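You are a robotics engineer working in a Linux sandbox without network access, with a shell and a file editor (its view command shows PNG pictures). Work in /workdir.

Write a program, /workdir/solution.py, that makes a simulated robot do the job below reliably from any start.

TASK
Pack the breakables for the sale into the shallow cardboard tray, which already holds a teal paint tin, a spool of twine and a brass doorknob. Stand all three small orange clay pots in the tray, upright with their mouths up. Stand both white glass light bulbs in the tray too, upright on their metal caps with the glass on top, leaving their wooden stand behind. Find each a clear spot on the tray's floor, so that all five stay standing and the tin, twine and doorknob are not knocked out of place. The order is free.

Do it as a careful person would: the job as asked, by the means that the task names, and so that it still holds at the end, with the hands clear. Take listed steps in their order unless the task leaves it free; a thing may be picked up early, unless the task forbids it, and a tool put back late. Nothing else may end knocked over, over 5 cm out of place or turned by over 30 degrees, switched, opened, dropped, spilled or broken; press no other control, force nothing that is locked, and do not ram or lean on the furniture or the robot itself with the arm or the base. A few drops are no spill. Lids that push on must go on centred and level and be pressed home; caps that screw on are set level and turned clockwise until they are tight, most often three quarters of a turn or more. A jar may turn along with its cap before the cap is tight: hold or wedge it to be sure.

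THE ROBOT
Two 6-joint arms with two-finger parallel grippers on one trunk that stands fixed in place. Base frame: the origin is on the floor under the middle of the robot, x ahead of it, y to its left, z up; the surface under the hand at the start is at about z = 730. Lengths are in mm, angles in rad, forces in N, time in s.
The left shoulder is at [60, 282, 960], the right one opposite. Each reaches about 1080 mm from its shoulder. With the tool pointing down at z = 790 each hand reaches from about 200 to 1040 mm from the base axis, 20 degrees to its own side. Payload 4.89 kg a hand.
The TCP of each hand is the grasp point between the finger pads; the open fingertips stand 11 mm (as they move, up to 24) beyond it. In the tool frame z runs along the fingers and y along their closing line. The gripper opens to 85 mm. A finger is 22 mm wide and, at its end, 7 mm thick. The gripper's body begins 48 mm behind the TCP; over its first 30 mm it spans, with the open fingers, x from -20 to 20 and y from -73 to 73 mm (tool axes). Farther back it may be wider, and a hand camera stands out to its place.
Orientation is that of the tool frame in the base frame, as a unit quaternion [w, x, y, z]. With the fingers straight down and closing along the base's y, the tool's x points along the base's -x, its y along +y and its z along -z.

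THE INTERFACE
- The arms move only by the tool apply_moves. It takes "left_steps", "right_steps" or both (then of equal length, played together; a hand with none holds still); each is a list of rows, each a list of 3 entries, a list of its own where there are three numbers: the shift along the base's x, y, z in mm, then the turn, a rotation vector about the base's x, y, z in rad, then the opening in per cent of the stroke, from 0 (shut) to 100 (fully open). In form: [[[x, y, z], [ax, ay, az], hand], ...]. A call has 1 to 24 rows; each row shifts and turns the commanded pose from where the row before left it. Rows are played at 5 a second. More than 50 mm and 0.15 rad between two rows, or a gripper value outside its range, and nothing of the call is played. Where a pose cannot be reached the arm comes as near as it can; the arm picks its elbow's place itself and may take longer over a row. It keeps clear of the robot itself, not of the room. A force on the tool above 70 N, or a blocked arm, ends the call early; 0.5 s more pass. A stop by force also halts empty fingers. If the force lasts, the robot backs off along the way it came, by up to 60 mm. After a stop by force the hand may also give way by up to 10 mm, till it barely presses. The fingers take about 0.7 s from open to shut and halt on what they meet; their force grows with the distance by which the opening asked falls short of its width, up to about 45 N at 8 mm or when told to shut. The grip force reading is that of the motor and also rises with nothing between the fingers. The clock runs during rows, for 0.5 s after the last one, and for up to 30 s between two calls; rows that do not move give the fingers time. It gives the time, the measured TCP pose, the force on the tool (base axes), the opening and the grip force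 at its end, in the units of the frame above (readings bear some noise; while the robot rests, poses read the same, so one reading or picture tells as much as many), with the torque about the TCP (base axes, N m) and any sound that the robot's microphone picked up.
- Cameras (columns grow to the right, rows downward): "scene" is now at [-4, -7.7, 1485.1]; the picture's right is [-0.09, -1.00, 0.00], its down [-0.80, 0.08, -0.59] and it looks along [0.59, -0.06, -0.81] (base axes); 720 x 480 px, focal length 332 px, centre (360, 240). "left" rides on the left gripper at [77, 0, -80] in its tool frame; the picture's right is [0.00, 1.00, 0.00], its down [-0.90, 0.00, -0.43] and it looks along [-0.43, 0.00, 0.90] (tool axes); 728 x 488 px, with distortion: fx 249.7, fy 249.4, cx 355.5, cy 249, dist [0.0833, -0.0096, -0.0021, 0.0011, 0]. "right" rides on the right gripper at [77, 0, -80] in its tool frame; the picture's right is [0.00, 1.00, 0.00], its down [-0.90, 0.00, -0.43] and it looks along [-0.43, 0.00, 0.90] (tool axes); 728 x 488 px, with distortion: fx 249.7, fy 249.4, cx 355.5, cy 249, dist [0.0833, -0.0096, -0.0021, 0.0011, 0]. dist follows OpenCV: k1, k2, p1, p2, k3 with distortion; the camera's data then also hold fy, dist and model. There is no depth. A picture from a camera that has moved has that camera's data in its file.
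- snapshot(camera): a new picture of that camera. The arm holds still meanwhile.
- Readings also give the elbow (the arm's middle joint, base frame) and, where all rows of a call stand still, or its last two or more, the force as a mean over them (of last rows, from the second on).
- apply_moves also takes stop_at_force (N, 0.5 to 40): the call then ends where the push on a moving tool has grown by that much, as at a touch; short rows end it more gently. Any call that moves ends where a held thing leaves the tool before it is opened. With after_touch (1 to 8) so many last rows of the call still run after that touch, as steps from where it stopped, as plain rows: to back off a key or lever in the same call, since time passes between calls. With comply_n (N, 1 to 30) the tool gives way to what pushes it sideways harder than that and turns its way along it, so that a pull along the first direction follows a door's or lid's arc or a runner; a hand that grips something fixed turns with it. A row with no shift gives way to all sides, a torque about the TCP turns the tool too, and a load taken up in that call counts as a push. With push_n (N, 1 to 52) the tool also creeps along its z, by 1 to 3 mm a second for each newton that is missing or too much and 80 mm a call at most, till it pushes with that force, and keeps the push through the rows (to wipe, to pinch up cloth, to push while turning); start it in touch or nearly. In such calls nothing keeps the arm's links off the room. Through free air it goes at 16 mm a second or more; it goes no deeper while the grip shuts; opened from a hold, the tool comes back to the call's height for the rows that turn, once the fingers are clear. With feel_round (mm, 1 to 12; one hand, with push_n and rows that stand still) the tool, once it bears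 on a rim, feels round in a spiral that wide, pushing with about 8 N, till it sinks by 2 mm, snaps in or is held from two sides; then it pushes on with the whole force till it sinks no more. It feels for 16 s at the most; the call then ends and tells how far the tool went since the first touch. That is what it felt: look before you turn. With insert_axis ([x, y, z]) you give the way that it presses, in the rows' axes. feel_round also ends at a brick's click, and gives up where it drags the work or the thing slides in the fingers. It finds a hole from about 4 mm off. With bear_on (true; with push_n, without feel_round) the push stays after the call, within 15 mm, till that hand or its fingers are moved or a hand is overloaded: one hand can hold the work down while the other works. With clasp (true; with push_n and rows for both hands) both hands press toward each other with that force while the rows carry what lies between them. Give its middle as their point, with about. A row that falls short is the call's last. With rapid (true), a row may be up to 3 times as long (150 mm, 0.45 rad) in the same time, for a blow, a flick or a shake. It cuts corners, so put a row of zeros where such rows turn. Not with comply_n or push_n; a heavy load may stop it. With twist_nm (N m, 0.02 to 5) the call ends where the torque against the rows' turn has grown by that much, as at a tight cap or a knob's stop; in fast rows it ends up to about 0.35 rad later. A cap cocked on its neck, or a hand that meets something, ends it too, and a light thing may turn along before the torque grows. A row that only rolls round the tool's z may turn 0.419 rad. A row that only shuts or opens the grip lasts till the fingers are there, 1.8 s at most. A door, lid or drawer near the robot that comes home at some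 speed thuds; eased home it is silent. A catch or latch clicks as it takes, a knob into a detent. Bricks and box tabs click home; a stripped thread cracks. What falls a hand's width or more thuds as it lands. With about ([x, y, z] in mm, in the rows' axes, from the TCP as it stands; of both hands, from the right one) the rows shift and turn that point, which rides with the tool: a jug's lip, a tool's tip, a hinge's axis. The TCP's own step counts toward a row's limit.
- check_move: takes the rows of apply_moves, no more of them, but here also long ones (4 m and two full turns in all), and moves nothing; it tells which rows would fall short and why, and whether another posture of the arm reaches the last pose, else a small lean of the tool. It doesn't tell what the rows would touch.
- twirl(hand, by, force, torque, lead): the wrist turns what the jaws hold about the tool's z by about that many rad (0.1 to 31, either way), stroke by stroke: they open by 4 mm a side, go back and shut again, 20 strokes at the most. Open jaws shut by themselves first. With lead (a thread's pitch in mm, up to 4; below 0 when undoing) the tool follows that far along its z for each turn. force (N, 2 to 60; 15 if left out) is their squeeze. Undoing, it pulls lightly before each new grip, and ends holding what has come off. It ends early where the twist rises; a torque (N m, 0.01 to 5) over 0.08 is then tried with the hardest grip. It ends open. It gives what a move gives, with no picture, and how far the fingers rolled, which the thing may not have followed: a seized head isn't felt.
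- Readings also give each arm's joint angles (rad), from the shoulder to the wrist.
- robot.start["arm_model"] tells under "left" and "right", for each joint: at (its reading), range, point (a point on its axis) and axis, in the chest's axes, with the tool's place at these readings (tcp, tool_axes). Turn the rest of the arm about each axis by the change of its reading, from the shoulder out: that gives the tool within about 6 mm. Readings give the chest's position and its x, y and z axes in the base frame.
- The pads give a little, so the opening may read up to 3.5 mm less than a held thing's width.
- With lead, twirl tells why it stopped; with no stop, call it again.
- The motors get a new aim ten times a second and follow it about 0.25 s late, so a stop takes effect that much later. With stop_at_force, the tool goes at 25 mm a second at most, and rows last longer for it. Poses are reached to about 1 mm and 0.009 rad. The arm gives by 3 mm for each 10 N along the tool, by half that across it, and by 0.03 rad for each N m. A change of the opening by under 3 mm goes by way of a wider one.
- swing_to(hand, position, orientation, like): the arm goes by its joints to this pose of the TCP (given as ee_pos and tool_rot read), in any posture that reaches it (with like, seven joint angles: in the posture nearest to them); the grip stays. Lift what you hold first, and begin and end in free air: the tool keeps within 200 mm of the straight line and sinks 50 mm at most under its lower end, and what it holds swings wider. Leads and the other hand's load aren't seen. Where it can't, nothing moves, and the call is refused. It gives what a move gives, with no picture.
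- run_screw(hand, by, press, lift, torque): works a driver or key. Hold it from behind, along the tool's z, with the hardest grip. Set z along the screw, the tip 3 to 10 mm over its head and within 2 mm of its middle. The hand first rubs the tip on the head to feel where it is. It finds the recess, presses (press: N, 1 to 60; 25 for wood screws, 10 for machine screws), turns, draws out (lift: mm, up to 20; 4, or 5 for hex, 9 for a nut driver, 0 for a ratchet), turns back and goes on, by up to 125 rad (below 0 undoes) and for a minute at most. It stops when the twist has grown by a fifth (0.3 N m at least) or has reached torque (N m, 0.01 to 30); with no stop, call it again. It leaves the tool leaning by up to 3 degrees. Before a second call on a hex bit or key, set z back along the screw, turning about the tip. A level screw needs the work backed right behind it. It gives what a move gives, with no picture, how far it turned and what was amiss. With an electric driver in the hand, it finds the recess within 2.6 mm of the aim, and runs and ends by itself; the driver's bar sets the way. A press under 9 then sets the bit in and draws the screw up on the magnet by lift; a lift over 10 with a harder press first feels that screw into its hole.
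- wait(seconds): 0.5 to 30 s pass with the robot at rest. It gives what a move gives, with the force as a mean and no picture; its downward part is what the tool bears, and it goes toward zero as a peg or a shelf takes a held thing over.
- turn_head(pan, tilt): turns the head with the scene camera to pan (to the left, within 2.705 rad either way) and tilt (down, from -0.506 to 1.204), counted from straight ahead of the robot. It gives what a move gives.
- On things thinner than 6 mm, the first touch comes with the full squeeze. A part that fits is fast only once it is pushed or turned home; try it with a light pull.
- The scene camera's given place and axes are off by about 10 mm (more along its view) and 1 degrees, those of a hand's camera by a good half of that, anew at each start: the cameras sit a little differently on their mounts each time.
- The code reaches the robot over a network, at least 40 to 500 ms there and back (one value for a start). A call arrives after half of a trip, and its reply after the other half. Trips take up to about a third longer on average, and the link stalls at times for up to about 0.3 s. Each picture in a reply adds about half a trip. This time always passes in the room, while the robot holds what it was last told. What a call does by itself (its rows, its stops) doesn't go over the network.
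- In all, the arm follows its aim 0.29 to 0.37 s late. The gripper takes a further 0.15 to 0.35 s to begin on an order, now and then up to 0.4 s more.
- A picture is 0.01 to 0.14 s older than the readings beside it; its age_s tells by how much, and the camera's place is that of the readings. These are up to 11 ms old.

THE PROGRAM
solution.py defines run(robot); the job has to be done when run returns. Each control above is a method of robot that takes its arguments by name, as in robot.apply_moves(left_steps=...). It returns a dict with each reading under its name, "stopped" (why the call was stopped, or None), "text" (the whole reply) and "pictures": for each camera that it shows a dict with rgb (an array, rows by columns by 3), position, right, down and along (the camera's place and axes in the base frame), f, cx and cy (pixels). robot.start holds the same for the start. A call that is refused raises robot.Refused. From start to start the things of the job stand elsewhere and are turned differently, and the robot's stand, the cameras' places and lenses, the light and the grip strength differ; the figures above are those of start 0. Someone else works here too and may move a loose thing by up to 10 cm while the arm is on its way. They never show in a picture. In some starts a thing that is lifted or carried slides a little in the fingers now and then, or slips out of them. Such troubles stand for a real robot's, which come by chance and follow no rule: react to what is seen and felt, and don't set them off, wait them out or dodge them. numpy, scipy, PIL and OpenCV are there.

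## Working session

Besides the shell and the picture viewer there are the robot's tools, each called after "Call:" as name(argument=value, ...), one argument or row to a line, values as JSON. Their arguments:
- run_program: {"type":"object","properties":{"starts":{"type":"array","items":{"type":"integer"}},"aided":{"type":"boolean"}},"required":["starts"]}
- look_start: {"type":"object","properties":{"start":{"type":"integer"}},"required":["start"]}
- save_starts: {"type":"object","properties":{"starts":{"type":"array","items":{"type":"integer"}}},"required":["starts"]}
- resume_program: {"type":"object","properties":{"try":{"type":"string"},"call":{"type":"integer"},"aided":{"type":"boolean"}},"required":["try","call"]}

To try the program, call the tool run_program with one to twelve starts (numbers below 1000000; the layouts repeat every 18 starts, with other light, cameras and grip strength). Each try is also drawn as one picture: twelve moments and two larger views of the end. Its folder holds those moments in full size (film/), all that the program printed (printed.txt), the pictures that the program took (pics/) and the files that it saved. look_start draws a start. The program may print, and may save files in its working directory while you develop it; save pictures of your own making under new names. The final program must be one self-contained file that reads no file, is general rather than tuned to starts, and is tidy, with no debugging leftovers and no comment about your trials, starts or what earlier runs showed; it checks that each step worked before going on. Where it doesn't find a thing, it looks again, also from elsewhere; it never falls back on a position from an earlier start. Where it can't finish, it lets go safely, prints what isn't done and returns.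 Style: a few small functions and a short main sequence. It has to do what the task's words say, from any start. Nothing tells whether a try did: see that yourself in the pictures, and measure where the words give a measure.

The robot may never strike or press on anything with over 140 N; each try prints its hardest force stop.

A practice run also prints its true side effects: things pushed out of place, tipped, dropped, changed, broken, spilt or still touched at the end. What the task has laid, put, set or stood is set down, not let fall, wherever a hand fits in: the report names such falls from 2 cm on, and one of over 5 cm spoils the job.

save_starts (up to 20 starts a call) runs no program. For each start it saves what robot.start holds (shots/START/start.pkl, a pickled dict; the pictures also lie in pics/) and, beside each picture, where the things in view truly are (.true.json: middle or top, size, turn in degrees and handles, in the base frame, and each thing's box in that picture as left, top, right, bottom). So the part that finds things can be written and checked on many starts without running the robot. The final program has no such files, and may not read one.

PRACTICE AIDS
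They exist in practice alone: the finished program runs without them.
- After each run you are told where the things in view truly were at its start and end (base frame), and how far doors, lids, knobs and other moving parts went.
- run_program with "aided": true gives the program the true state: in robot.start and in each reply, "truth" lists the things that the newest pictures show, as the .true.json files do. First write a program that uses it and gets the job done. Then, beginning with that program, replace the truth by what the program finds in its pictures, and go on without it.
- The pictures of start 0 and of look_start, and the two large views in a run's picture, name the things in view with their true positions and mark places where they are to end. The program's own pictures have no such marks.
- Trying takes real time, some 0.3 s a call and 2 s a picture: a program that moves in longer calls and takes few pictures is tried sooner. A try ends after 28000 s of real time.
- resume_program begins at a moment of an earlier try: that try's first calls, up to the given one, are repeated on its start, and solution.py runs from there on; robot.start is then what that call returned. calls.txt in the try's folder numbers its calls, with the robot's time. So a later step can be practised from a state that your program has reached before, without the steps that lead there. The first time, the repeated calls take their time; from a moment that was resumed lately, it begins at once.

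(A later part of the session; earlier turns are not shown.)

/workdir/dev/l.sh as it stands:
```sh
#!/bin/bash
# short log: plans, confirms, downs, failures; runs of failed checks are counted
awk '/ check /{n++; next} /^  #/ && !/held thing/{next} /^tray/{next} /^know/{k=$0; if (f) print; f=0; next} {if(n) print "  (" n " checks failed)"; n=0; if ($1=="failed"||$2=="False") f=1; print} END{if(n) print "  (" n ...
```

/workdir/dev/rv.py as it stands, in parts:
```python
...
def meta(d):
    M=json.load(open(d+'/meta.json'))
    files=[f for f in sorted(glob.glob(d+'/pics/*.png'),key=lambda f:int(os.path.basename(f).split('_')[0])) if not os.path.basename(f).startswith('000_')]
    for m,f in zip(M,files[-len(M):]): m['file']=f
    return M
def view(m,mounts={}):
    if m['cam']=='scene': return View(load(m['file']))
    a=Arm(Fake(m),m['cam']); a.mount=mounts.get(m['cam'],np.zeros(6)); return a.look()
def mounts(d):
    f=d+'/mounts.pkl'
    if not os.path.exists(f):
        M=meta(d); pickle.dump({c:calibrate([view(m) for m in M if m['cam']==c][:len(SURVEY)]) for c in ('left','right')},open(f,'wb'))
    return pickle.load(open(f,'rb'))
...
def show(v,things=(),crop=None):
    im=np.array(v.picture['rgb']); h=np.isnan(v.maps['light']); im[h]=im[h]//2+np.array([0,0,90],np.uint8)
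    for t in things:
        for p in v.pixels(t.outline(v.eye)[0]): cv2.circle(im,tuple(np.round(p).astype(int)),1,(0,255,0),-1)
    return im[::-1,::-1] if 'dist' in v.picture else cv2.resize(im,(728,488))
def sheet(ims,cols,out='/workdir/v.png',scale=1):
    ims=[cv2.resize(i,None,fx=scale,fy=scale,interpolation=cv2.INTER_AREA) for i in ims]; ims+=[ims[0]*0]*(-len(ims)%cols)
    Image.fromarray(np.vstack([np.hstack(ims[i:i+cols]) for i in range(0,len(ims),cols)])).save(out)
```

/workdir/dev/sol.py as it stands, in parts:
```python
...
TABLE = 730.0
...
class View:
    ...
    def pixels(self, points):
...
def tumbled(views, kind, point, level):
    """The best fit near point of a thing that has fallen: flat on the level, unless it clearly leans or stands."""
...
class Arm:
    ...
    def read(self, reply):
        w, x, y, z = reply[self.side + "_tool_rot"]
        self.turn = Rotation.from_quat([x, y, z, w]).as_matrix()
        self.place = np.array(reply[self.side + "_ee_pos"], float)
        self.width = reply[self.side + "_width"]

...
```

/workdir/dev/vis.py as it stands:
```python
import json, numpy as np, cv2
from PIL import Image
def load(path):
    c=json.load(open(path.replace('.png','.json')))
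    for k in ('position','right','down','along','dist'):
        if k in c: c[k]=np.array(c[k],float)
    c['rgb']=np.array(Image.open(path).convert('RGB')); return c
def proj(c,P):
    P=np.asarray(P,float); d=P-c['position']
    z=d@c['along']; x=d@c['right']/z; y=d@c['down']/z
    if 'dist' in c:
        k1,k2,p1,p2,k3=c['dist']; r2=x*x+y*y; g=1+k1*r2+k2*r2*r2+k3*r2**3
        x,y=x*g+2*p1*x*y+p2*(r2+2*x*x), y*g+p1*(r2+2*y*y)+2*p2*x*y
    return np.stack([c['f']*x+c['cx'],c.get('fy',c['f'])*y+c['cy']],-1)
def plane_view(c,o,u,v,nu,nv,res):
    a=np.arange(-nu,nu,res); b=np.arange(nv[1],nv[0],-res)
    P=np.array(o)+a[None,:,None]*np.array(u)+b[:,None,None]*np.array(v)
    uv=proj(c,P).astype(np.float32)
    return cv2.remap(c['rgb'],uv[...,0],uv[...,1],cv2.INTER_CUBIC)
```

Call:
run_program(
  starts=[7000,7001,7002,7003,7008,7009],
  aided=true,
)

```text
start 7000: the program ran to its end; ended at 333 s after 202 calls; force stops 0; side effects: none; picture: runs/048_start7000/film.png
truly, at the start (base frame, mm): clay pot middle [456.0, -432.0, 765.0], turned -106.0 degrees; cob tray top [575.0, -50.0, 734.0], turned -90.0 degrees; clay pot middle [461.0, 240.0, 765.0], turned 144.0 degrees; clay pot middle [597.0, 496.0, 765.0], turned -81.0 degrees; light bulb middle [1000.0, 70.0, 788.0], turned -90.0 degrees; light bulb middle [1000.0, -10.0, 788.0], turned -90.0 degrees; enamel tin middle [643.0, -175.0, 783.0], turned 180.0 degrees; twine spool middle [500.0, -185.0, 764.0], turned 180.0 degrees; brass doorknob middle [567.0, -190.0, 764.0], turned 180.0 degrees; cob tray middle [575.0, -50.0, 757.0], turned -90.0 degrees; right screw middle [820.0, 275.0, 806.0], slid to 0.0 (shut 0.0, open 24.0); sale ticket middle [750.0, 120.0, 731.0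], turned -92.0 degrees; chair leg middle [725.0, -390.0, 750.0], turned -90.0 degrees; left screw middle [820.0, 385.0, 806.0], slid to 0.0 (shut 0.0, open 24.0); screw block middle [820.0, 330.0, 760.0], turned -90.0 degrees; long screwdriver middle [759.0, -61.0, 742.0], turned -85.0 degrees
truly, at the end (base frame, mm): clay pot middle [564.0, -108.0, 769.0], turned -11.0 degrees; cob tray top [575.0, -50.0, 734.0], turned -90.0 degrees; clay pot middle [536.0, 75.0, 769.0], turned 99.0 degrees; clay pot middle [515.0, -21.0, 769.0], turned -141.0 degrees; light bulb middle [636.0, 49.0, 784.0], turned -100.0 degrees; light bulb middle [632.0, -42.0, 784.0], turned -155.0 degrees; enamel tin middle [643.0, -175.0, 783.0], turned 180.0 degrees; twine spool middle [500.0, -185.0, 764.0], turned 180.0 degrees; brass doorknob middle [567.0, -190.0, 764.0], turned 180.0 degrees; chair leg middle [725.0, -390.0, 750.0], turned -90.0 degrees; sold stamp middle [740.0, 620.0, 769.0], turned -100.0 degrees; earth strap middle [770.0, -600.0, 737.0], turned -95.0 degrees; chair rail middle [810.0, -391.0, 742.0], turned 176.0 degrees
truly, parts that move: right screw slides from 0 (shut) to 24 (open) mm: 0 at the start, 0 to 0 on the way, 0 at the end; left screw slides from 0 (shut) to 24 (open) mm: 0 at the start, 0 to 0 on the way, 0 at the end; cash box handle turns from 0 (shut) to 90 (open) degrees: -0 at the start, -0 to -0 on the way, -0 at the end; bulb tester test key slides from 0 (shut) to 4 (open) mm: -0 at the start, -0 to -0 on the way, -0 at the end; spring scale pan slides from 0 (shut) to 24 (open) mm: 0.1 at the start, 0.1 to 0.1 on the way, 0.1 at the end; cell tester probe slides from 0 (shut) to 22 (open) mm: -0 at the start, -0 to -0 on the way,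 -0 at the end
STAGE (3, 'bulb', 'in', 'side')
Done: 3 of 3 pots seen standing in the tray.
Done: 2 of 2 bulbs seen standing in the tray.
cpu 17

start 7001: the program ran to its end; ended at 324 s after 222 calls; force stops 0; side effects: light bulb tipped; picture: runs/048_start7001/film.png
truly, at the start (base frame, mm): clay pot middle [535.0, -263.0, 765.0], turned -85.0 degrees; cob tray top [525.0, 0.0, 734.0], turned -90.0 degrees; clay pot middle [399.0, 355.0, 765.0], turned 180.0 degrees; clay pot middle [688.0, 553.0, 765.0], turned 16.0 degrees; light bulb middle [950.0, 120.0, 788.0], turned -90.0 degrees; light bulb middle [950.0, 40.0, 788.0], turned -90.0 degrees; enamel tin middle [593.0, -125.0, 783.0], turned 180.0 degrees; twine spool middle [450.0, -135.0, 764.0], turned 180.0 degrees; brass doorknob middle [517.0, -140.0, 764.0], turned 180.0 degrees; left screw middle [770.0, 435.0, 806.0], slid to 0.0 (shut 0.0, open 24.0); right screw middle [770.0, 325.0, 806.0], slid to 0.0 (shut 0.0, open 24.0); cob tray middle [525.0, 0.0, 757.0], turned -90.0 degrees; screw block middle [770.0, 380.0, 760.0], turned -90.0 degrees; chair leg middle [675.0, -340.0, 750.0], turned -90.0 degrees; long screwdriver middle [709.0, -11.0, 742.0], turned -85.0 degrees; chair rail middle [760.0, -341.0, 742.0], turned 176.0 degrees
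truly, at the end (base frame, mm): clay pot middle [519.0, -60.0, 769.0], turned -75.0 degrees; cob tray top [525.0, 0.0, 734.0], turned -90.0 degrees; clay pot middle [488.0, 120.0, 769.0], turned 120.0 degrees; clay pot middle [469.0, 25.0, 769.0], turned -54.0 degrees; light bulb middle [586.0, 112.0, 784.0], turned -80.0 degrees; light bulb middle [570.0, 34.0, 757.0], turned -92.0 degrees; enamel tin middle [593.0, -125.0, 783.0], turned 180.0 degrees; twine spool middle [450.0, -135.0, 764.0], turned 180.0 degrees; brass doorknob middle [517.0, -140.0, 764.0], turned 180.0 degrees; chair leg middle [675.0, -340.0, 750.0], turned -90.0 degrees; earth strap middle [720.0, -550.0, 737.0], turned -95.0 degrees; sold stamp middle [690.0, 670.0, 769.0], turned -100.0 degrees; right screw middle [770.0, 325.0, 806.0], slid to 0.0 (shut 0.0, open 24.0); screw block middle [770.0, 380.0, 760.0], turned -90.0 degrees; cash box key middle [724.0, 760.0, 838.0], turned 180.0 degrees; cash box lock middle [724.0, 760.0, 820.0], turned to 0.0 degrees (shut 0.0, open 90.0)
truly, parts that move: left screw slides from 0 (shut) to 24 (open) mm: 0 at the start, 0 to 0 on the way, 0 at the end; right screw slides from 0 (shut) to 24 (open) mm: 0 at the start, 0 to 0 on the way, 0 at the end; spring scale pan slides from 0 (shut) to 24 (open) mm: 0.1 at the start, 0.1 to 0.1 on the way, 0.1 at the end; cash box lock turns from 0 (shut) to 90 (open) degrees: 0 at the start, 0 to 0 on the way, 0 at the end; cell tester probe slides from 0 (shut) to 22 (open) mm: -0 at the start, -0 to -0 on the way, -0 at the end; bulb tester test key slides from 0 (shut) to 4 (open) mm: -0 at the start, -0 to -0 on the way, -0 at the end
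STAGE (4, 'bulb', 'in', 'side')
Done: 3 of 3 pots seen standing in the tray.
Not done: 1 of 2 bulbs seen standing in the tray.
cpu 54

start 7002: the program ran to its end; ended at 338 s after 189 calls; force stops 0; side effects: none; picture: runs/048_start7002/film.png
truly, at the start (base frame, mm): clay pot middle [402.0, -361.0, 765.0], turned -80.0 degrees; cob tray top [475.0, -50.0, 734.0], turned -90.0 degrees; clay pot middle [359.0, 392.0, 765.0], turned -117.0 degrees; clay pot middle [538.0, 389.0, 765.0], turned 6.0 degrees; light bulb middle [900.0, 70.0, 788.0], turned -90.0 degrees; light bulb middle [900.0, -10.0, 788.0], turned -90.0 degrees; enamel tin middle [543.0, -175.0, 783.0], turned 180.0 degrees; twine spool middle [400.0, -185.0, 764.0], turned 180.0 degrees; brass doorknob middle [467.0, -190.0, 764.0], turned 180.0 degrees; right screw middle [720.0, 275.0, 806.0], slid to 0.0 (shut 0.0, open 24.0); left screw middle [720.0, 385.0, 806.0], slid to 0.0 (shut 0.0, open 24.0); screw block middle [720.0, 330.0, 760.0], turned -90.0 degrees; torch battery middle [894.0, 300.0, 760.0], turned -84.0 degrees; torch battery middle [896.0, 235.0, 760.0], turned -115.0 degrees; sale ticket middle [650.0, 120.0, 731.0], turned -92.0 degrees; torch battery middle [897.0, 170.0, 760.0], turned -61.0 degrees
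truly, at the end (base frame, mm): clay pot middle [467.0, -111.0, 769.0], turned 10.0 degrees; cob tray top [475.0, -50.0, 734.0], turned -90.0 degrees; clay pot middle [418.0, -25.0, 769.0], turned -155.0 degrees; clay pot middle [440.0, 70.0, 769.0], turned -55.0 degrees; light bulb middle [541.0, 44.0, 784.0], turned -100.0 degrees; light bulb middle [539.0, -42.0, 784.0], turned -18.0 degrees; enamel tin middle [543.0, -175.0, 783.0], turned 180.0 degrees; twine spool middle [400.0, -185.0, 764.0], turned 180.0 degrees; brass doorknob middle [467.0, -190.0, 764.0], turned 180.0 degrees; chair leg middle [625.0, -390.0, 750.0], turned -90.0 degrees; left screw middle [720.0, 385.0, 806.0], slid to 0.0 (shut 0.0, open 24.0); sold stamp middle [640.0, 620.0, 769.0], turned -100.0 degrees; cash box key middle [674.0, 710.0, 838.0], turned 180.0 degrees; earth strap middle [670.0, -600.0, 737.0], turned -95.0 degrees; cash box lock middle [674.0, 710.0, 820.0], turned to 0.0 degrees (shut 0.0, open 90.0); chair rail middle [710.0, -391.0, 742.0], turned 176.0 degrees
truly, parts that move: right screw slides from 0 (shut) to 24 (open) mm: 0 at the start, 0 to 0 on the way, 0 at the end; left screw slides from 0 (shut) to 24 (open) mm: 0 at the start, 0 to 0 on the way, 0 at the end; spring scale pan slides from 0 (shut) to 24 (open) mm: 0.1 at the start, 0.1 to 0.1 on the way, 0.1 at the end; cash box lock turns from 0 (shut) to 90 (open) degrees: 0 at the start, 0 to 0 on the way, 0 at the end; bulb tester test key slides from 0 (shut) to 4 (open) mm: -0 at the start, -0 to -0 on the way, -0 at the end; cell tester probe slides from 0 (shut) to 22 (open) mm: -0 at the start, -0 to -0 on the way, -0 at the end
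STAGE (3, 'bulb', 'in', 'side')
Done: 3 of 3 pots seen standing in the tray.
Done: 2 of 2 bulbs seen standing in the tray.
cpu 21

start 7003: the program ran to its end; ended at 333 s after 179 calls; force stops 0; side effects: none; picture: runs/048_start7003/film.png
truly, at the start (base frame, mm): clay pot middle [477.0, -471.0, 765.0], turned 106.0 degrees; cob tray top [475.0, -100.0, 734.0], turned -90.0 degrees; clay pot middle [353.0, 204.0, 765.0], turned -102.0 degrees; clay pot middle [563.0, 187.0, 765.0], turned 176.0 degrees; light bulb middle [900.0, 20.0, 788.0], turned -90.0 degrees; light bulb middle [900.0, -60.0, 788.0], turned -90.0 degrees; enamel tin middle [543.0, -225.0, 783.0], turned 180.0 degrees; twine spool middle [400.0, -235.0, 764.0], turned -180.0 degrees; brass doorknob middle [467.0, -240.0, 764.0], turned -180.0 degrees; right screw middle [720.0, 225.0, 806.0], slid to 0.0 (shut 0.0, open 24.0); left screw middle [720.0, 335.0, 806.0], slid to 0.0 (shut 0.0, open 24.0); screw block middle [720.0, 280.0, 760.0], turned -90.0 degrees; chair leg middle [625.0, -440.0, 750.0], turned -90.0 degrees; sale ticket middle [650.0, 70.0, 731.0], turned -92.0 degrees; chair rail middle [710.0, -441.0, 742.0], turned 176.0 degrees; torch battery middle [894.0, 250.0, 760.0], turned -84.0 degrees
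truly, at the end (base frame, mm): clay pot middle [466.0, -162.0, 769.0], turned -154.0 degrees; cob tray top [475.0, -100.0, 734.0], turned -90.0 degrees; clay pot middle [415.0, -79.0, 769.0], turned -111.0 degrees; clay pot middle [440.0, 20.0, 769.0], turned 147.0 degrees; light bulb middle [540.0, 3.0, 784.0], turned -90.0 degrees; light bulb middle [537.0, -86.0, 784.0], turned 22.0 degrees; enamel tin middle [543.0, -225.0, 783.0], turned 180.0 degrees; twine spool middle [400.0, -235.0, 764.0], turned 180.0 degrees; brass doorknob middle [467.0, -240.0, 764.0], turned 180.0 degrees; chair leg middle [625.0, -440.0, 750.0], turned -90.0 degrees; cash box key middle [674.0, 660.0, 838.0], turned 180.0 degrees; sold stamp middle [640.0, 570.0, 769.0], turned -100.0 degrees; cash box lock middle [674.0, 660.0, 820.0], turned to 0.0 degrees (shut 0.0, open 90.0); left screw middle [720.0, 335.0, 806.0], slid to 0.0 (shut 0.0, open 24.0); chair rail middle [710.0, -441.0, 742.0], turned 176.0 degrees; earth strap middle [670.0, -650.0, 737.0], turned -95.0 degrees
truly, parts that move: right screw slides from 0 (shut) to 24 (open) mm: 0 at the start, 0 to 0 on the way, 0 at the end; left screw slides from 0 (shut) to 24 (open) mm: 0 at the start, 0 to 0 on the way, 0 at the end; cash box lock turns from 0 (shut) to 90 (open) degrees: 0 at the start, 0 to 0 on the way, 0 at the end; spring scale pan slides from 0 (shut) to 24 (open) mm: 0.1 at the start, 0.1 to 0.1 on the way, 0.1 at the end; cell tester probe slides from 0 (shut) to 22 (open) mm: -0 at the start, -0 to -0 on the way, -0 at the end; bulb tester test key slides from 0 (shut) to 4 (open) mm: -0 at the start, -0 to -0 on the way, -0 at the end
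STAGE (4, 'bulb', 'in', 'side')
Done: 3 of 3 pots seen standing in the tray.
Done: 2 of 2 bulbs seen standing in the tray.
cpu 32

start 7008: the program ran to its end; ended at 379 s after 307 calls; force stops 0; side effects: light bulb tipped; light bulb was let fall 2 cm into its place; picture: runs/048_start7008/film.png
truly, at the start (base frame, mm): clay pot middle [580.0, -553.0, 765.0], turned -42.0 degrees; cob tray top [525.0, -100.0, 734.0], turned -90.0 degrees; clay pot middle [508.0, 155.0, 765.0], turned 36.0 degrees; clay pot middle [658.0, 472.0, 765.0], turned 173.0 degrees; light bulb middle [950.0, 20.0, 788.0], turned -90.0 degrees; light bulb middle [950.0, -60.0, 788.0], turned -90.0 degrees; enamel tin middle [593.0, -225.0, 783.0], turned 180.0 degrees; twine spool middle [450.0, -235.0, 764.0], turned 180.0 degrees; brass doorknob middle [517.0, -240.0, 764.0], turned 180.0 degrees; cob tray middle [525.0, -100.0, 757.0], turned -90.0 degrees; right screw middle [770.0, 225.0, 806.0], slid to 0.0 (shut 0.0, open 24.0); left screw middle [770.0, 335.0, 806.0], slid to 0.0 (shut 0.0, open 24.0); long screwdriver middle [709.0, -111.0, 742.0], turned -85.0 degrees; screw block middle [770.0, 280.0, 760.0], turned -90.0 degrees; chair leg middle [675.0, -440.0, 750.0], turned -90.0 degrees; sale ticket middle [700.0, 70.0, 731.0], turned -92.0 degrees
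truly, at the end (base frame, mm): clay pot middle [514.0, -159.0, 769.0], turned -2.0 degrees; cob tray top [525.0, -100.0, 734.0], turned -90.0 degrees; clay pot middle [493.0, 19.0, 769.0], turned 6.0 degrees; clay pot middle [466.0, -79.0, 769.0], turned 143.0 degrees; light bulb middle [588.0, -1.0, 784.0], turned -90.0 degrees; light bulb middle [591.0, -100.0, 784.0], turned -69.0 degrees; enamel tin middle [593.0, -225.0, 783.0], turned 180.0 degrees; twine spool middle [450.0, -235.0, 764.0], turned 180.0 degrees; brass doorknob middle [517.0, -240.0, 764.0], turned 180.0 degrees; chair leg middle [675.0, -440.0, 750.0], turned -90.0 degrees; sold stamp middle [690.0, 570.0, 769.0], turned -100.0 degrees; cash box key middle [724.0, 660.0, 838.0], turned 180.0 degrees; cash box lock middle [724.0, 660.0, 820.0], turned to 0.0 degrees (shut 0.0, open 90.0); left screw middle [770.0, 335.0, 806.0], slid to 0.0 (shut 0.0, open 24.0); chair rail middle [760.0, -441.0, 742.0], turned 176.0 degrees; earth strap middle [720.0, -650.0, 737.0], turned -95.0 degrees
truly, parts that move: right screw slides from 0 (shut) to 24 (open) mm: 0 at the start, 0 to 0 on the way, 0 at the end; left screw slides from 0 (shut) to 24 (open) mm: 0 at the start, 0 to 0 on the way, 0 at the end; cash box lock turns from 0 (shut) to 90 (open) degrees: 0 at the start, 0 to 0 on the way, 0 at the end; cash box handle turns from 0 (shut) to 90 (open) degrees: -0 at the start, -0 to -0 on the way, -0 at the end; cell tester probe slides from 0 (shut) to 22 (open) mm: -0 at the start, -0 to -0 on the way, -0 at the end; bulb tester test key slides from 0 (shut) to 4 (open) mm: -0 at the start, -0 to -0 on the way, -0 at the end; spring scale pan slides from 0 (shut) to 24 (open) mm: 0.1 at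 the start, 0.1 to 0.1 on the way, 0.1 at the end
STAGE (4, 'bulb', 'in', 'side')
Done: 3 of 3 pots seen standing in the tray.
Not done: 1 of 2 bulbs seen standing in the tray.
cpu 50

start 7009: the program ran to its end; ended at 432 s after 205 calls; force stops 0; side effects: none; picture: runs/048_start7009/film.png
truly, at the start (base frame, mm): clay pot middle [363.0, -564.0, 765.0], turned 91.0 degrees; cob tray top [475.0, -50.0, 734.0], turned -90.0 degrees; clay pot middle [376.0, 358.0, 765.0], turned 146.0 degrees; clay pot middle [543.0, 231.0, 765.0], turned 118.0 degrees; light bulb middle [900.0, 70.0, 788.0], turned -90.0 degrees; light bulb middle [900.0, -10.0, 788.0], turned -90.0 degrees; enamel tin middle [543.0, -175.0, 783.0], turned 180.0 degrees; twine spool middle [400.0, -185.0, 764.0], turned 180.0 degrees; brass doorknob middle [467.0, -190.0, 764.0], turned 180.0 degrees; right screw middle [720.0, 275.0, 806.0], slid to 0.0 (shut 0.0, open 24.0); sale ticket middle [650.0, 120.0, 731.0], turned -92.0 degrees; screw block middle [720.0, 330.0, 760.0], turned -90.0 degrees; left screw middle [720.0, 385.0, 806.0], slid to 0.0 (shut 0.0, open 24.0); cob tray middle [475.0, -50.0, 757.0], turned -90.0 degrees; long screwdriver middle [659.0, -61.0, 742.0], turned -85.0 degrees; chair leg middle [625.0, -390.0, 750.0], turned -90.0 degrees
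truly, at the end (base frame, mm): clay pot middle [466.0, -112.0, 769.0], turned -149.0 degrees; cob tray top [475.0, -50.0, 734.0], turned -90.0 degrees; clay pot middle [414.0, -23.0, 769.0], turned 107.0 degrees; clay pot middle [440.0, 70.0, 769.0], turned 127.0 degrees; light bulb middle [539.0, 54.0, 784.0], turned -80.0 degrees; light bulb middle [537.0, -35.0, 784.0], turned -83.0 degrees; enamel tin middle [543.0, -175.0, 783.0], turned 180.0 degrees; twine spool middle [400.0, -185.0, 764.0], turned 180.0 degrees; brass doorknob middle [467.0, -190.0, 764.0], turned 180.0 degrees; chair leg middle [625.0, -390.0, 750.0], turned -90.0 degrees; left screw middle [720.0, 385.0, 806.0], slid to 0.0 (shut 0.0, open 24.0); sold stamp middle [640.0, 620.0, 769.0], turned -100.0 degrees; cash box key middle [674.0, 710.0, 838.0], turned 180.0 degrees; earth strap middle [670.0, -600.0, 737.0], turned -95.0 degrees; cash box lock middle [674.0, 710.0, 820.0], turned to 0.0 degrees (shut 0.0, open 90.0); chair rail middle [710.0, -391.0, 742.0], turned 176.0 degrees
truly, parts that move: right screw slides from 0 (shut) to 24 (open) mm: 0 at the start, 0 to 0 on the way, 0 at the end; left screw slides from 0 (shut) to 24 (open) mm: 0 at the start, 0 to 0 on the way, 0 at the end; cash box lock turns from 0 (shut) to 90 (open) degrees: 0 at the start, 0 to 0 on the way, 0 at the end; spring scale pan slides from 0 (shut) to 24 (open) mm: 0.1 at the start, 0.1 to 0.1 on the way, 0.1 at the end; cell tester probe slides from 0 (shut) to 22 (open) mm: -0 at the start, -0 to -0 on the way, -0 at the end; bulb tester test key slides from 0 (shut) to 4 (open) mm: -0 at the start, -0 to -0 on the way, -0 at the end
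STAGE (4, 'bulb', 'free', 'side')
Done: 3 of 3 pots seen standing in the tray.
Done: 2 of 2 bulbs seen standing in the tray.
cpu 19
```

```bash
cd /workdir && for s in 7000 7001 7002 7003 7008 7009; do echo "== $s"; dev/l.sh runs/048_start$s 190 | awk '/STAGE goal/{on=1} on' | cut -c1-190 | head -34; done; cat > dev/t_end.py <<'E'
from rv import *
ims=[]
for d in sys.argv[1:]:
    M=meta(d); mo=mounts(d)
    L=open(d+'/log.txt').read().split('\n'); i=[k for k,l in enumerate(L) if l.startswith('STAGE over')][0]
    ns=[int(l.split()[0][1:]) for l in L[i:] if ' snap' in l][:2]
    for n in ns: ims.append(np.ascontiguousarray(show(view([m for m in M if m['n']==n][0],mo))[130:420,130:600]))
sheet(ims,2,scale=1.5)
E
python dev/t_end.py runs/048_start7001 runs/048_start7008
```

```text
== 7000
STAGE goal bulb 0.00 [580 -23 747] tilt 77 [0.9 0.36 0.22]
confirm 0.75 [ 0 -1 0]
down True [-1.44 0.01 1.98] 57.2
STAGE over
tumbled at [635 -6 808] bulb 0.98 [579 -22 747] tilt 77 [0.93 0.28 0.22]
 (2 checks failed)
plan left bulb (0, 0, 73) gc 8 [647 -1 763] zyx [ 2 33 -20] c2.1 -> [635 -38 807] zyx [-80 -42 0] c-4.9 bulb 0.00 [635 -38 734]
confirm 0.96 [0 0 0]
down True [-0.42 -0.09 3.1 ] 59.5
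plan left bulb (0, 0, 73) gc 0 [998 70 811] zyx [-20 -32 0] c-9.8 -> [634 50 807] zyx [-30 -32 -0] c-9.9 bulb 0.00 [634 50 734]
confirm 0.62 [-0.5 0 0 ]
down True [ 0.08 -0.66 0.2 ] 59.3
know [575 -50] | tin 0.67 [ 643 -175 734]; knob 0.69 [ 568 -193 734]; twine 0.42 [ 504 -187 734]; pot 0.87 [514 -21 734]; pot 0.83 [ 563 -109 734]; pot 0.81 [535 75 734]; bulb 1.00 [632 -42 
== 7001
STAGE goal bulb 0.00 [525 42 747] tilt 77 [ 0.96 -0.15 0.22]
confirm 0.88 [-0.5 1 0 ]
down True [-1.88 -0.88 -2.32] 59.2
STAGE over
tumbled at [586 24 808] bulb 0.98 [521 39 747] tilt 77 [ 0.97 -0.1 0.22]
bare (array([542 , 336.02, 730 ]), np.float64(155.24174696260025))
 (1 checks failed)
bare (array([ 518 , -427.98, 730 ]), np.float64(143.5687988387449))
no plan bulb 0.98 [521 39 747] tilt 77 [ 0.97 -0.1 0.22]
know [526 0] | tin 0.75 [ 594 -125 734]; knob 0.71 [ 517 -141 734]; twine 0.52 [ 451 -136 734]; pot 0.89 [469 25 734]; pot 0.89 [519 -60 734]; pot 0.74 [488 121 734]; bulb 1.00 [586 112 734]
== 7002
STAGE goal bulb 0.00 [480 -22 747] tilt 77 [0.89 0.4 0.22]
confirm 0.59 [ 0 -0.5 0 ]
down True [ 1.6 -0.15 0.18] 58.9
STAGE over
tumbled at [541 1 808] bulb 0.99 [481 -20 747] tilt 77 [0.89 0.4 0.22]
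plan right bulb (0, 0, 73) gc 8 [546 9 763] zyx [ 12 33 -17] c0.1 -> [539 -44 807] zyx [130 -42 0] c-1.1 bulb 0.00 [539 -44 734]
confirm 0.99 [-1 0.5 0 ]
down True [0.27 0.42 0 ] 58.0
plan left bulb (0, 0, 73) gc 0 [900 68 811] zyx [-20 -32 0] c-9.9 -> [539 47 807] zyx [-30 -32 -0] c-9.6 bulb 0.00 [539 47 734]
confirm 0.74 [0.5 1.5 0 ]
down True [ 1.05 -1.59 0.3 ] 59.3
know [477 -51] | tin 0.78 [ 544 -176 734]; knob 0.67 [ 466 -192 734]; twine 0.50 [ 400 -187 734]; pot 0.89 [ 467 -112 734]; pot 0.89 [418 -26 734]; pot 0.80 [440 70 734]; bulb 1.00 [542 43 7
== 7003
STAGE goal bulb 0.00 [476 -75 747] tilt 77 [ 0.96 -0.15 0.22]
confirm 0.68 [-4 -1 0]
down True [-0.83 1.32 2.78] 59.2
STAGE over
tumbled at [542 -92 808] bulb 0.98 [477 -74 747] tilt 77 [ 0.95 -0.21 0.22]
plan right bulb (0, 0, 73) gc 8 [546 -89 763] zyx [-1 34 14] c2.4 -> [537 -88 807] zyx [130 -42 0] c-3.1 bulb 0.00 [537 -88 734]
confirm 1.00 [0.5 0.5 0 ]
down True [-0.64 0.06 4 ] 59.2
know [ 478 -100] | tin 0.78 [ 545 -225 734]; knob 0.67 [ 468 -240 734]; twine 0.37 [ 405 -234 734]; pot 0.90 [ 468 -162 734]; pot 0.90 [441 20 734]; pot 0.88 [416 -79 734]; bulb 1.00 [540 -8
== 7008
STAGE goal bulb 0.00 [ 536 -163 747] tilt 77 [0.84 0.49 0.22]
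confirm 0.63 [-1 1 0]
down False [ 0.76 -0 56.38] 59.4
tumbled at [965 -49 808] bulb 0.88 [1086 -8 743] tilt 77 [-0.93 -0.3 0.22]
know [949 -61] | tin 0.68 [ 593 -225 734]; knob 0.74 [ 517 -241 734]; twine 0.42 [ 451 -231 734]; pot 0.93 [466 -80 734]; pot 0.90 [492 19 734]; pot 0.89 [ 513 -160 734]; bulb 1.00 [588 -1 7
STAGE over
plan right bulb (0, 0, 73) gc 12 [1019 -30 759] zyx [ 20 -35 -2] c-9.4 -> [585 -90 807] zyx [-10 42 -0] c-4.6 bulb 0.00 [585 -90 734]
confirm 0.75 [-4.5 -0.5 0 ]
down True [ 1.45 -0.38 -20.1 ] 58.2
tumbled at [ 586 -100 808] bulb 0.94 [ 600 -106 846] tilt 173 [-0.1 0.08 -0.99]
bare (array([ 519.98, -524.01, 730 ]), np.float64(148.66068747318505))
bare (array([543.98, 313.99, 730 ]), np.float64(166.39711535961192))
 (24 checks failed)
no plan bulb 0.94 [ 600 -106 846] tilt 173 [-0.1 0.08 -0.99]
know [ 526 -100] | tin 0.78 [ 593 -226 734]; knob 0.64 [ 516 -241 734]; twine 0.51 [ 451 -236 734]; pot 0.87 [ 513 -160 734]; pot 0.86 [466 -79 734]; pot 0.86 [492 20 734]; bulb 1.00 [589 -1
== 7009
STAGE goal bulb 0.00 [ 480 -332 743] tilt 77 [-0.4 -0.89 0.22]
confirm 0.83 [ 0.5 -0.5 0 ]
down True [ 0.11 -0.69 -0.02] 59.3
tumbled at [ 463 -402 808] bulb 0.96 [ 486 -338 743] tilt 77 [-0.38 -0.9 0.22]
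STAGE over
plan right bulb (0, 0, 73) gc 0 [ 458 -404 759] zyx [-109 45 4] c-1.2 -> [536 -37 807] zyx [ 40 -32 0] c-9.7 bulb 0.00 [536 -37 734]
confirm 0.97 [0.5 1 0 ]
down True [0.06 0.69 2.1 ] 58.0
know [477 -51] | tin 0.77 [ 544 -176 734]; knob 0.71 [ 467 -192 734]; twine 0.49 [ 402 -187 734]; pot 0.89 [ 467 -112 734]; pot 0.82 [414 -24 734]; pot 0.81 [441 69 734]; bulb 1.00 [539 -36 
```

View /workdir/v.png

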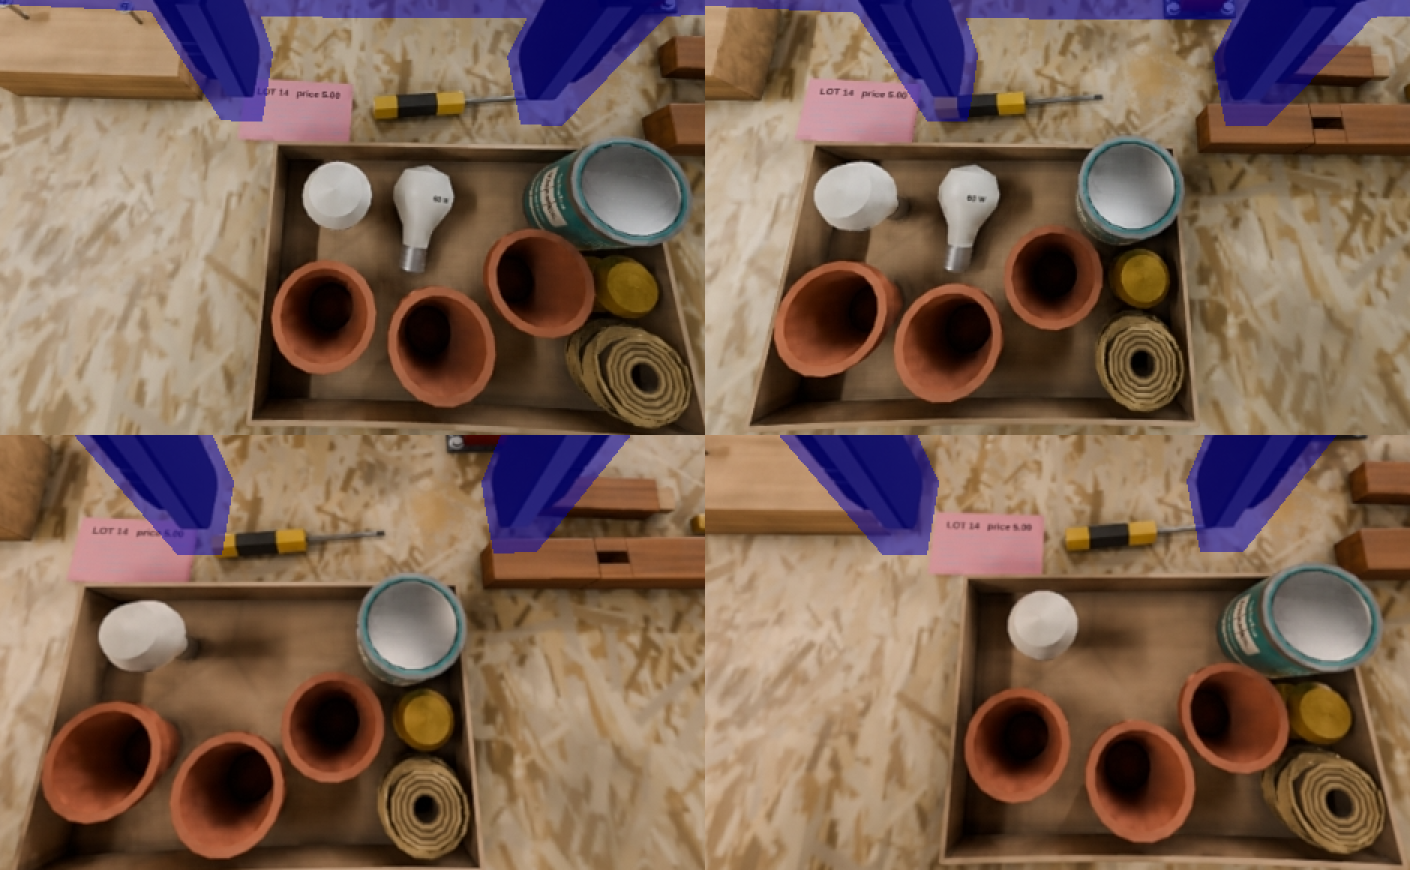

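```bash
cd /workdir && awk '/STAGE goal/{on=1} on' runs/048_start7008/log.txt | grep -v ' check ' | sed "s/(' pot', \[[^]]*\], [0-9]*),\? \?//g; s/F \[[^]]*\]//; s/STOP stopped in row \([0-9]*\)[^|]*/STOP /" | cut -c1-200 | head -56; cat > dev/t_one.py <<'E'
from rv import *
import re
d=sys.argv[1]; M=meta(d); mo=mounts(d); ims=[]
for l in open(d+'/log.txt'):
    m=re.match(r'  #(\d+) snap',l)
    if m: last=[i for i,x in enumerate(M) if x['n']==int(m[1])][0]
    m=re.match(r'tumbled at \[(.*?)\] (\w+) ([\d.]+) (.*)',l)
    if m:
        p=np.array(m[1].split(),float); V=[view(x,mo) for x in M[last-1:last+1]]
        t=tumbled(V,m[2],p,TABLE)
        for v in V:
            c=v.pixels(t.middle); im=show(v,[t]); x,y=int(728-c[0]),int(488-c[1]); ims.append(np.ascontiguousarray(np.pad(im,((100,100),(100,100),(0,0)))[y:y+200,x:x+200]))
sheet(ims,4,scale=2)
E
python dev/t_one.py runs/048_start7008
```

```text
STAGE goal bulb 0.00 [ 536. -163.  747.] tilt 77 [0.84 0.49 0.22]
  #152 t231.9 right [901.8, -76.8, 942.5] w 73.1  g 0.2   | [('bulb', [588.0, -1.0, 784.0], 0), ('bulb', [950.0, -60.0, 788.0], 0)]
  #153 t236.2 right [901.1, -80.2, 865.0] w 73.1  g 0.0   | [('bulb', [588.0, -1.0, 784.0], 0), ('bulb', [950.0, -60.0, 788.0], 0)]
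  #154 t237.2 right [901.2, -80.2, 865.1] w 73.1  g 0.1   | [('bulb', [588.0, -1.0, 784.0], 0), ('bulb', [950.0, -60.0, 788.0], 0)]
  #155 snap right
confirm 0.63 [-1.  1.  0.]
  #156 t238.6 right [900.8, -77.0, 867.4] w 73.1  g 0.1   | [('bulb', [588.0, -1.0, 784.0], 0), ('bulb', [950.0, -60.0, 788.0], 0)]
  #157 t242.9 right [946.4, -59.1, 811.1] w 73.1  g 0.1   | [('bulb', [588.0, -1.0, 784.0], 0), ('bulb', [950.0, -60.0, 788.0], 0)]
  #158 t245.2 right [946.3, -59.0, 811.5] w 59.4  g 37.6   | [('bulb', [588.0, -1.0, 784.0], 0), ('bulb', [950.0, -59.0, 789.0], 2)]
  #159 t247.1 right [946.3, -59.7, 841.0] w 59.4  g 37.8   | [('bulb', [588.0, -1.0, 784.0], 0), ('bulb', [950.0, -59.0, 818.0], 2)]
  #160 t248.5 right [946.2, -60.2, 897.9] w 59.4  g 37.5   | [('bulb', [588.0, -1.0, 784.0], 0), ('bulb', [950.0, -60.0, 875.0], 2)]
  #161 t251.6 right [597.3, -126.3, 899.2] w 59.4  g 37.4   | [('bulb', [588.0, -1.0, 784.0], 0), ('bulb', [579.0, -138.0, 891.0], 77)]
  #162 t255.8 right [597.9, -127.7, 819.8] w 59.4  g 37.7 STOP | [('bulb', [588.0, -1.0, 784.0], 0), ('bulb', [578.0, -138.0, 820.0], 92)]
down False [ 0.76 -0.   56.38] 59.4
  #163 t257.7 right [597.4, -126.7, 850.0] w 59.4  g 37.6   | [('bulb', [588.0, -1.0, 784.0], 0), ('bulb', [578.0, -137.0, 850.0], 92)]
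  #164 t259.2 right [597.1, -127.6, 896.8] w 59.4  g 37.4   | [('bulb', [588.0, -1.0, 784.0], 0), ('bulb', [578.0, -138.0, 897.0], 92)]
  #165 t262.3 right [947.4, -60.1, 899.0] w 59.4  g 37.4   | [('bulb', [588.0, -1.0, 784.0], 0), ('bulb', [943.0, -62.0, 878.0], 15)]
  #166 t266.1 right [949.1, -60.6, 830.2] w 59.4  g 37.1 STOP | [('bulb', [588.0, -1.0, 784.0], 0), ('bulb', [944.0, -62.0, 809.0], 16)]
  #167 t267.8 right [949.0, -60.6, 830.2] w 72.7  g 0.2   | [('bulb', [588.0, -1.0, 784.0], 0), ('bulb', [985.0, -38.0, 765.0], 101)]
  #168 t269.6 right [914.1, -72.9, 870.5] w 72.7  g 0.0   | [('bulb', [588.0, -1.0, 784.0], 0), ('bulb', [985.0, -37.0, 765.0], 101)]
  #169 t271.1 right [916.1, -74.2, 941.0] w 72.7  g 0.0   | [('bulb', [588.0, -1.0, 784.0], 0), ('bulb', [985.0, -37.0, 765.0], 101)]
  #170 t273.0 right [843.2, -183.6, 1010.0] w 85.0  g 0.0   | [('bulb', [588.0, -1.0, 784.0], 0), ('bulb', [985.0, -37.0, 765.0], 101)]
  #171 t274.0 right [843.3, -183.4, 1009.9] w 85.0  g 0.1   | [('bulb', [588.0, -1.0, 784.0], 0), ('bulb', [985.0, -37.0, 765.0], 101)]
  #172 snap right
  #173 t276.0 right [791.4, -29.3, 1010.4] w 85.0  g 0.0   | [('bulb', [588.0, -1.0, 784.0], 0), ('bulb', [985.0, -37.0, 765.0], 101)]
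  #174 t277.1 right [791.5, -29.6, 1010.5] w 85.0  g 0.1   | [('bulb', [588.0, -1.0, 784.0], 0), ('bulb', [985.0, -37.0, 765.0], 101)]
  #175 snap right
tumbled at [965. -49. 808.] bulb 0.88 [1086.   -8.  743.] tilt 77 [-0.93 -0.3   0.22]
know [949. -61.] | tin 0.68 [ 593. -225.  734.]; knob 0.74 [ 517. -241.  734.]; twine 0.42 [ 451. -231.  734.]; pot 0.93 [466. -80. 734.]; pot 0.90 [492.  19. 734.]; pot 0.89 [ 513. -160.  734.]; bulb
STAGE over
  #176 t280.9 right [590.0, -181.8, 1043.7] w 85.0  g 0.0   | [('bulb', [588.0, -1.0, 784.0], 0), ('bulb', [985.0, -37.0, 765.0], 101)]
  #177 t282.0 right [590.1, -181.8, 1043.6] w 85.0  g 0.1   | [('bulb', [588.0, -1.0, 784.0], 0), ('bulb', [985.0, -37.0, 765.0], 101)]
  #178 snap right
  #179 t284.0 right [584.3, -20.2, 1042.4] w 85.0  g 0.1   | [('bulb', [588.0, -1.0, 784.0], 0), ('bulb', [985.0, -37.0, 765.0], 101)]
  #180 t285.1 right [584.4, -20.4, 1042.6] w 85.0  g 0.0   | [('bulb', [588.0, -1.0, 784.0], 0), ('bulb', [985.0, -37.0, 765.0], 101)]
  #181 snap right
know [ 525. -100.] | tin 0.79 [ 593. -226.  734.]; knob 0.65 [ 515. -241.  734.]; twine 0.50 [ 450. -236.  734.]; bulb 0.88 [1086.   -8.  743.] tilt 77 [-0.93 -0.3   0.22]; pot 0.89 [ 513. -160.  734.
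tray [ 524.98 -100.01  785.  ] 0.0 0.86
plan right bulb (0, 0, 73) gc 12 [1019.  -30.  759.] zyx [ 20. -35.  -2.] c-9.4 -> [585. -90. 807.] zyx [-10.  42.  -0.] c-4.6 bulb 0.00 [585. -90. 734.]
  #185 t289.7 right [976.7, -42.7, 939.8] w 73.0  g 0.1   | [('bulb', [588.0, -1.0, 784.0], 0), ('bulb', [985.0, -37.0, 765.0], 101)]
  #186 t295.1 right [978.2, -38.6, 819.5] w 73.0  g 0.0   | [('bulb', [588.0, -1.0, 784.0], 0), ('bulb', [985.0, -37.0, 765.0], 101)]
  #187 t296.2 right [978.2, -38.6, 819.6] w 73.0  g 0.1   | [('bulb', [588.0, -1.0, 784.0], 0), ('bulb', [985.0, -37.0, 765.0], 101)]
  #188 t297.3 right [978.2, -38.6, 819.6] w 73.0  g 0.1   | [('bulb', [588.0, -1.0, 784.0], 0), ('bulb', [985.0, -37.0, 765.0], 101)]
  #189 snap right
confirm 0.75 [-4.5 -0.5  0. ]
  #190 t298.7 right [972.2, -42.8, 820.4] w 73.0  g 0.0   | [('bulb', [588.0, -1.0, 784.0], 0), ('bulb', [985.0, -37.0, 765.0], 101)]
  #191 t302.9 right [1013.7, -30.0, 759.5] w 73.0  g 0.1   | [('bulb', [588.0, -1.0, 784.0], 0), ('bulb', [985.0, -37.0, 765.0], 101)]
  #192 t305.1 right [1013.6, -29.9, 759.8] w 58.2  g 37.5   | [('bulb', [588.0, -1.0, 784.0], 0), ('bulb', [985.0, -37.0, 765.0], 101)]
  #193 t306.9 right [1014.2, -29.8, 789.9] w 58.2  g 37.6   | [('bulb', [588.0, -1.0, 784.0], 0), ('bulb', [985.0, -36.0, 795.0], 101)]
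  #194 t308.6 right [1014.7, -29.4, 897.2] w 58.2  g 37.5   | [('bulb', [588.0, -1.0, 784.0], 0), ('bulb', [986.0, -36.0, 902.0], 101)]
  #195 t311.9 right [585.8, -89.7, 899.4] w 58.2  g 37.5   | [('bulb', [588.0, -1.0, 784.0], 0), ('bulb', [585.0, -87.0, 929.0], 174)]
  #196 t316.4 right [584.5, -89.7, 817.2] w 58.2  g 38.3   | [('bulb', [588.0, -1.0, 784.0], 0), ('bulb', [584.0, -87.0, 847.0], 175)]
  #197 t320.6 right [586.8, -90.2, 786.9] w 58.2  g 37.8   | [('bulb', [588.0, -1.0, 784.0], 0), ('bulb', [586.0, -87.0, 817.0], 175)]
down True [  1.45  -0.38 -20.1 ] 58.2
  #198 t322.1 right [586.8, -90.2, 786.9] w 73.7  g 0.1   | [('bulb', [588.0, -1.0, 784.0], 0), ('bulb', [591.0, -100.0, 784.0], 180)]
  #199 t324.0 right [621.8, -98.1, 827.0] w 73.7  g 0.0   | [('bulb', [588.0, -1.0, 784.0], 0), ('bulb', [591.0, -100.0, 784.0], 180)]
```

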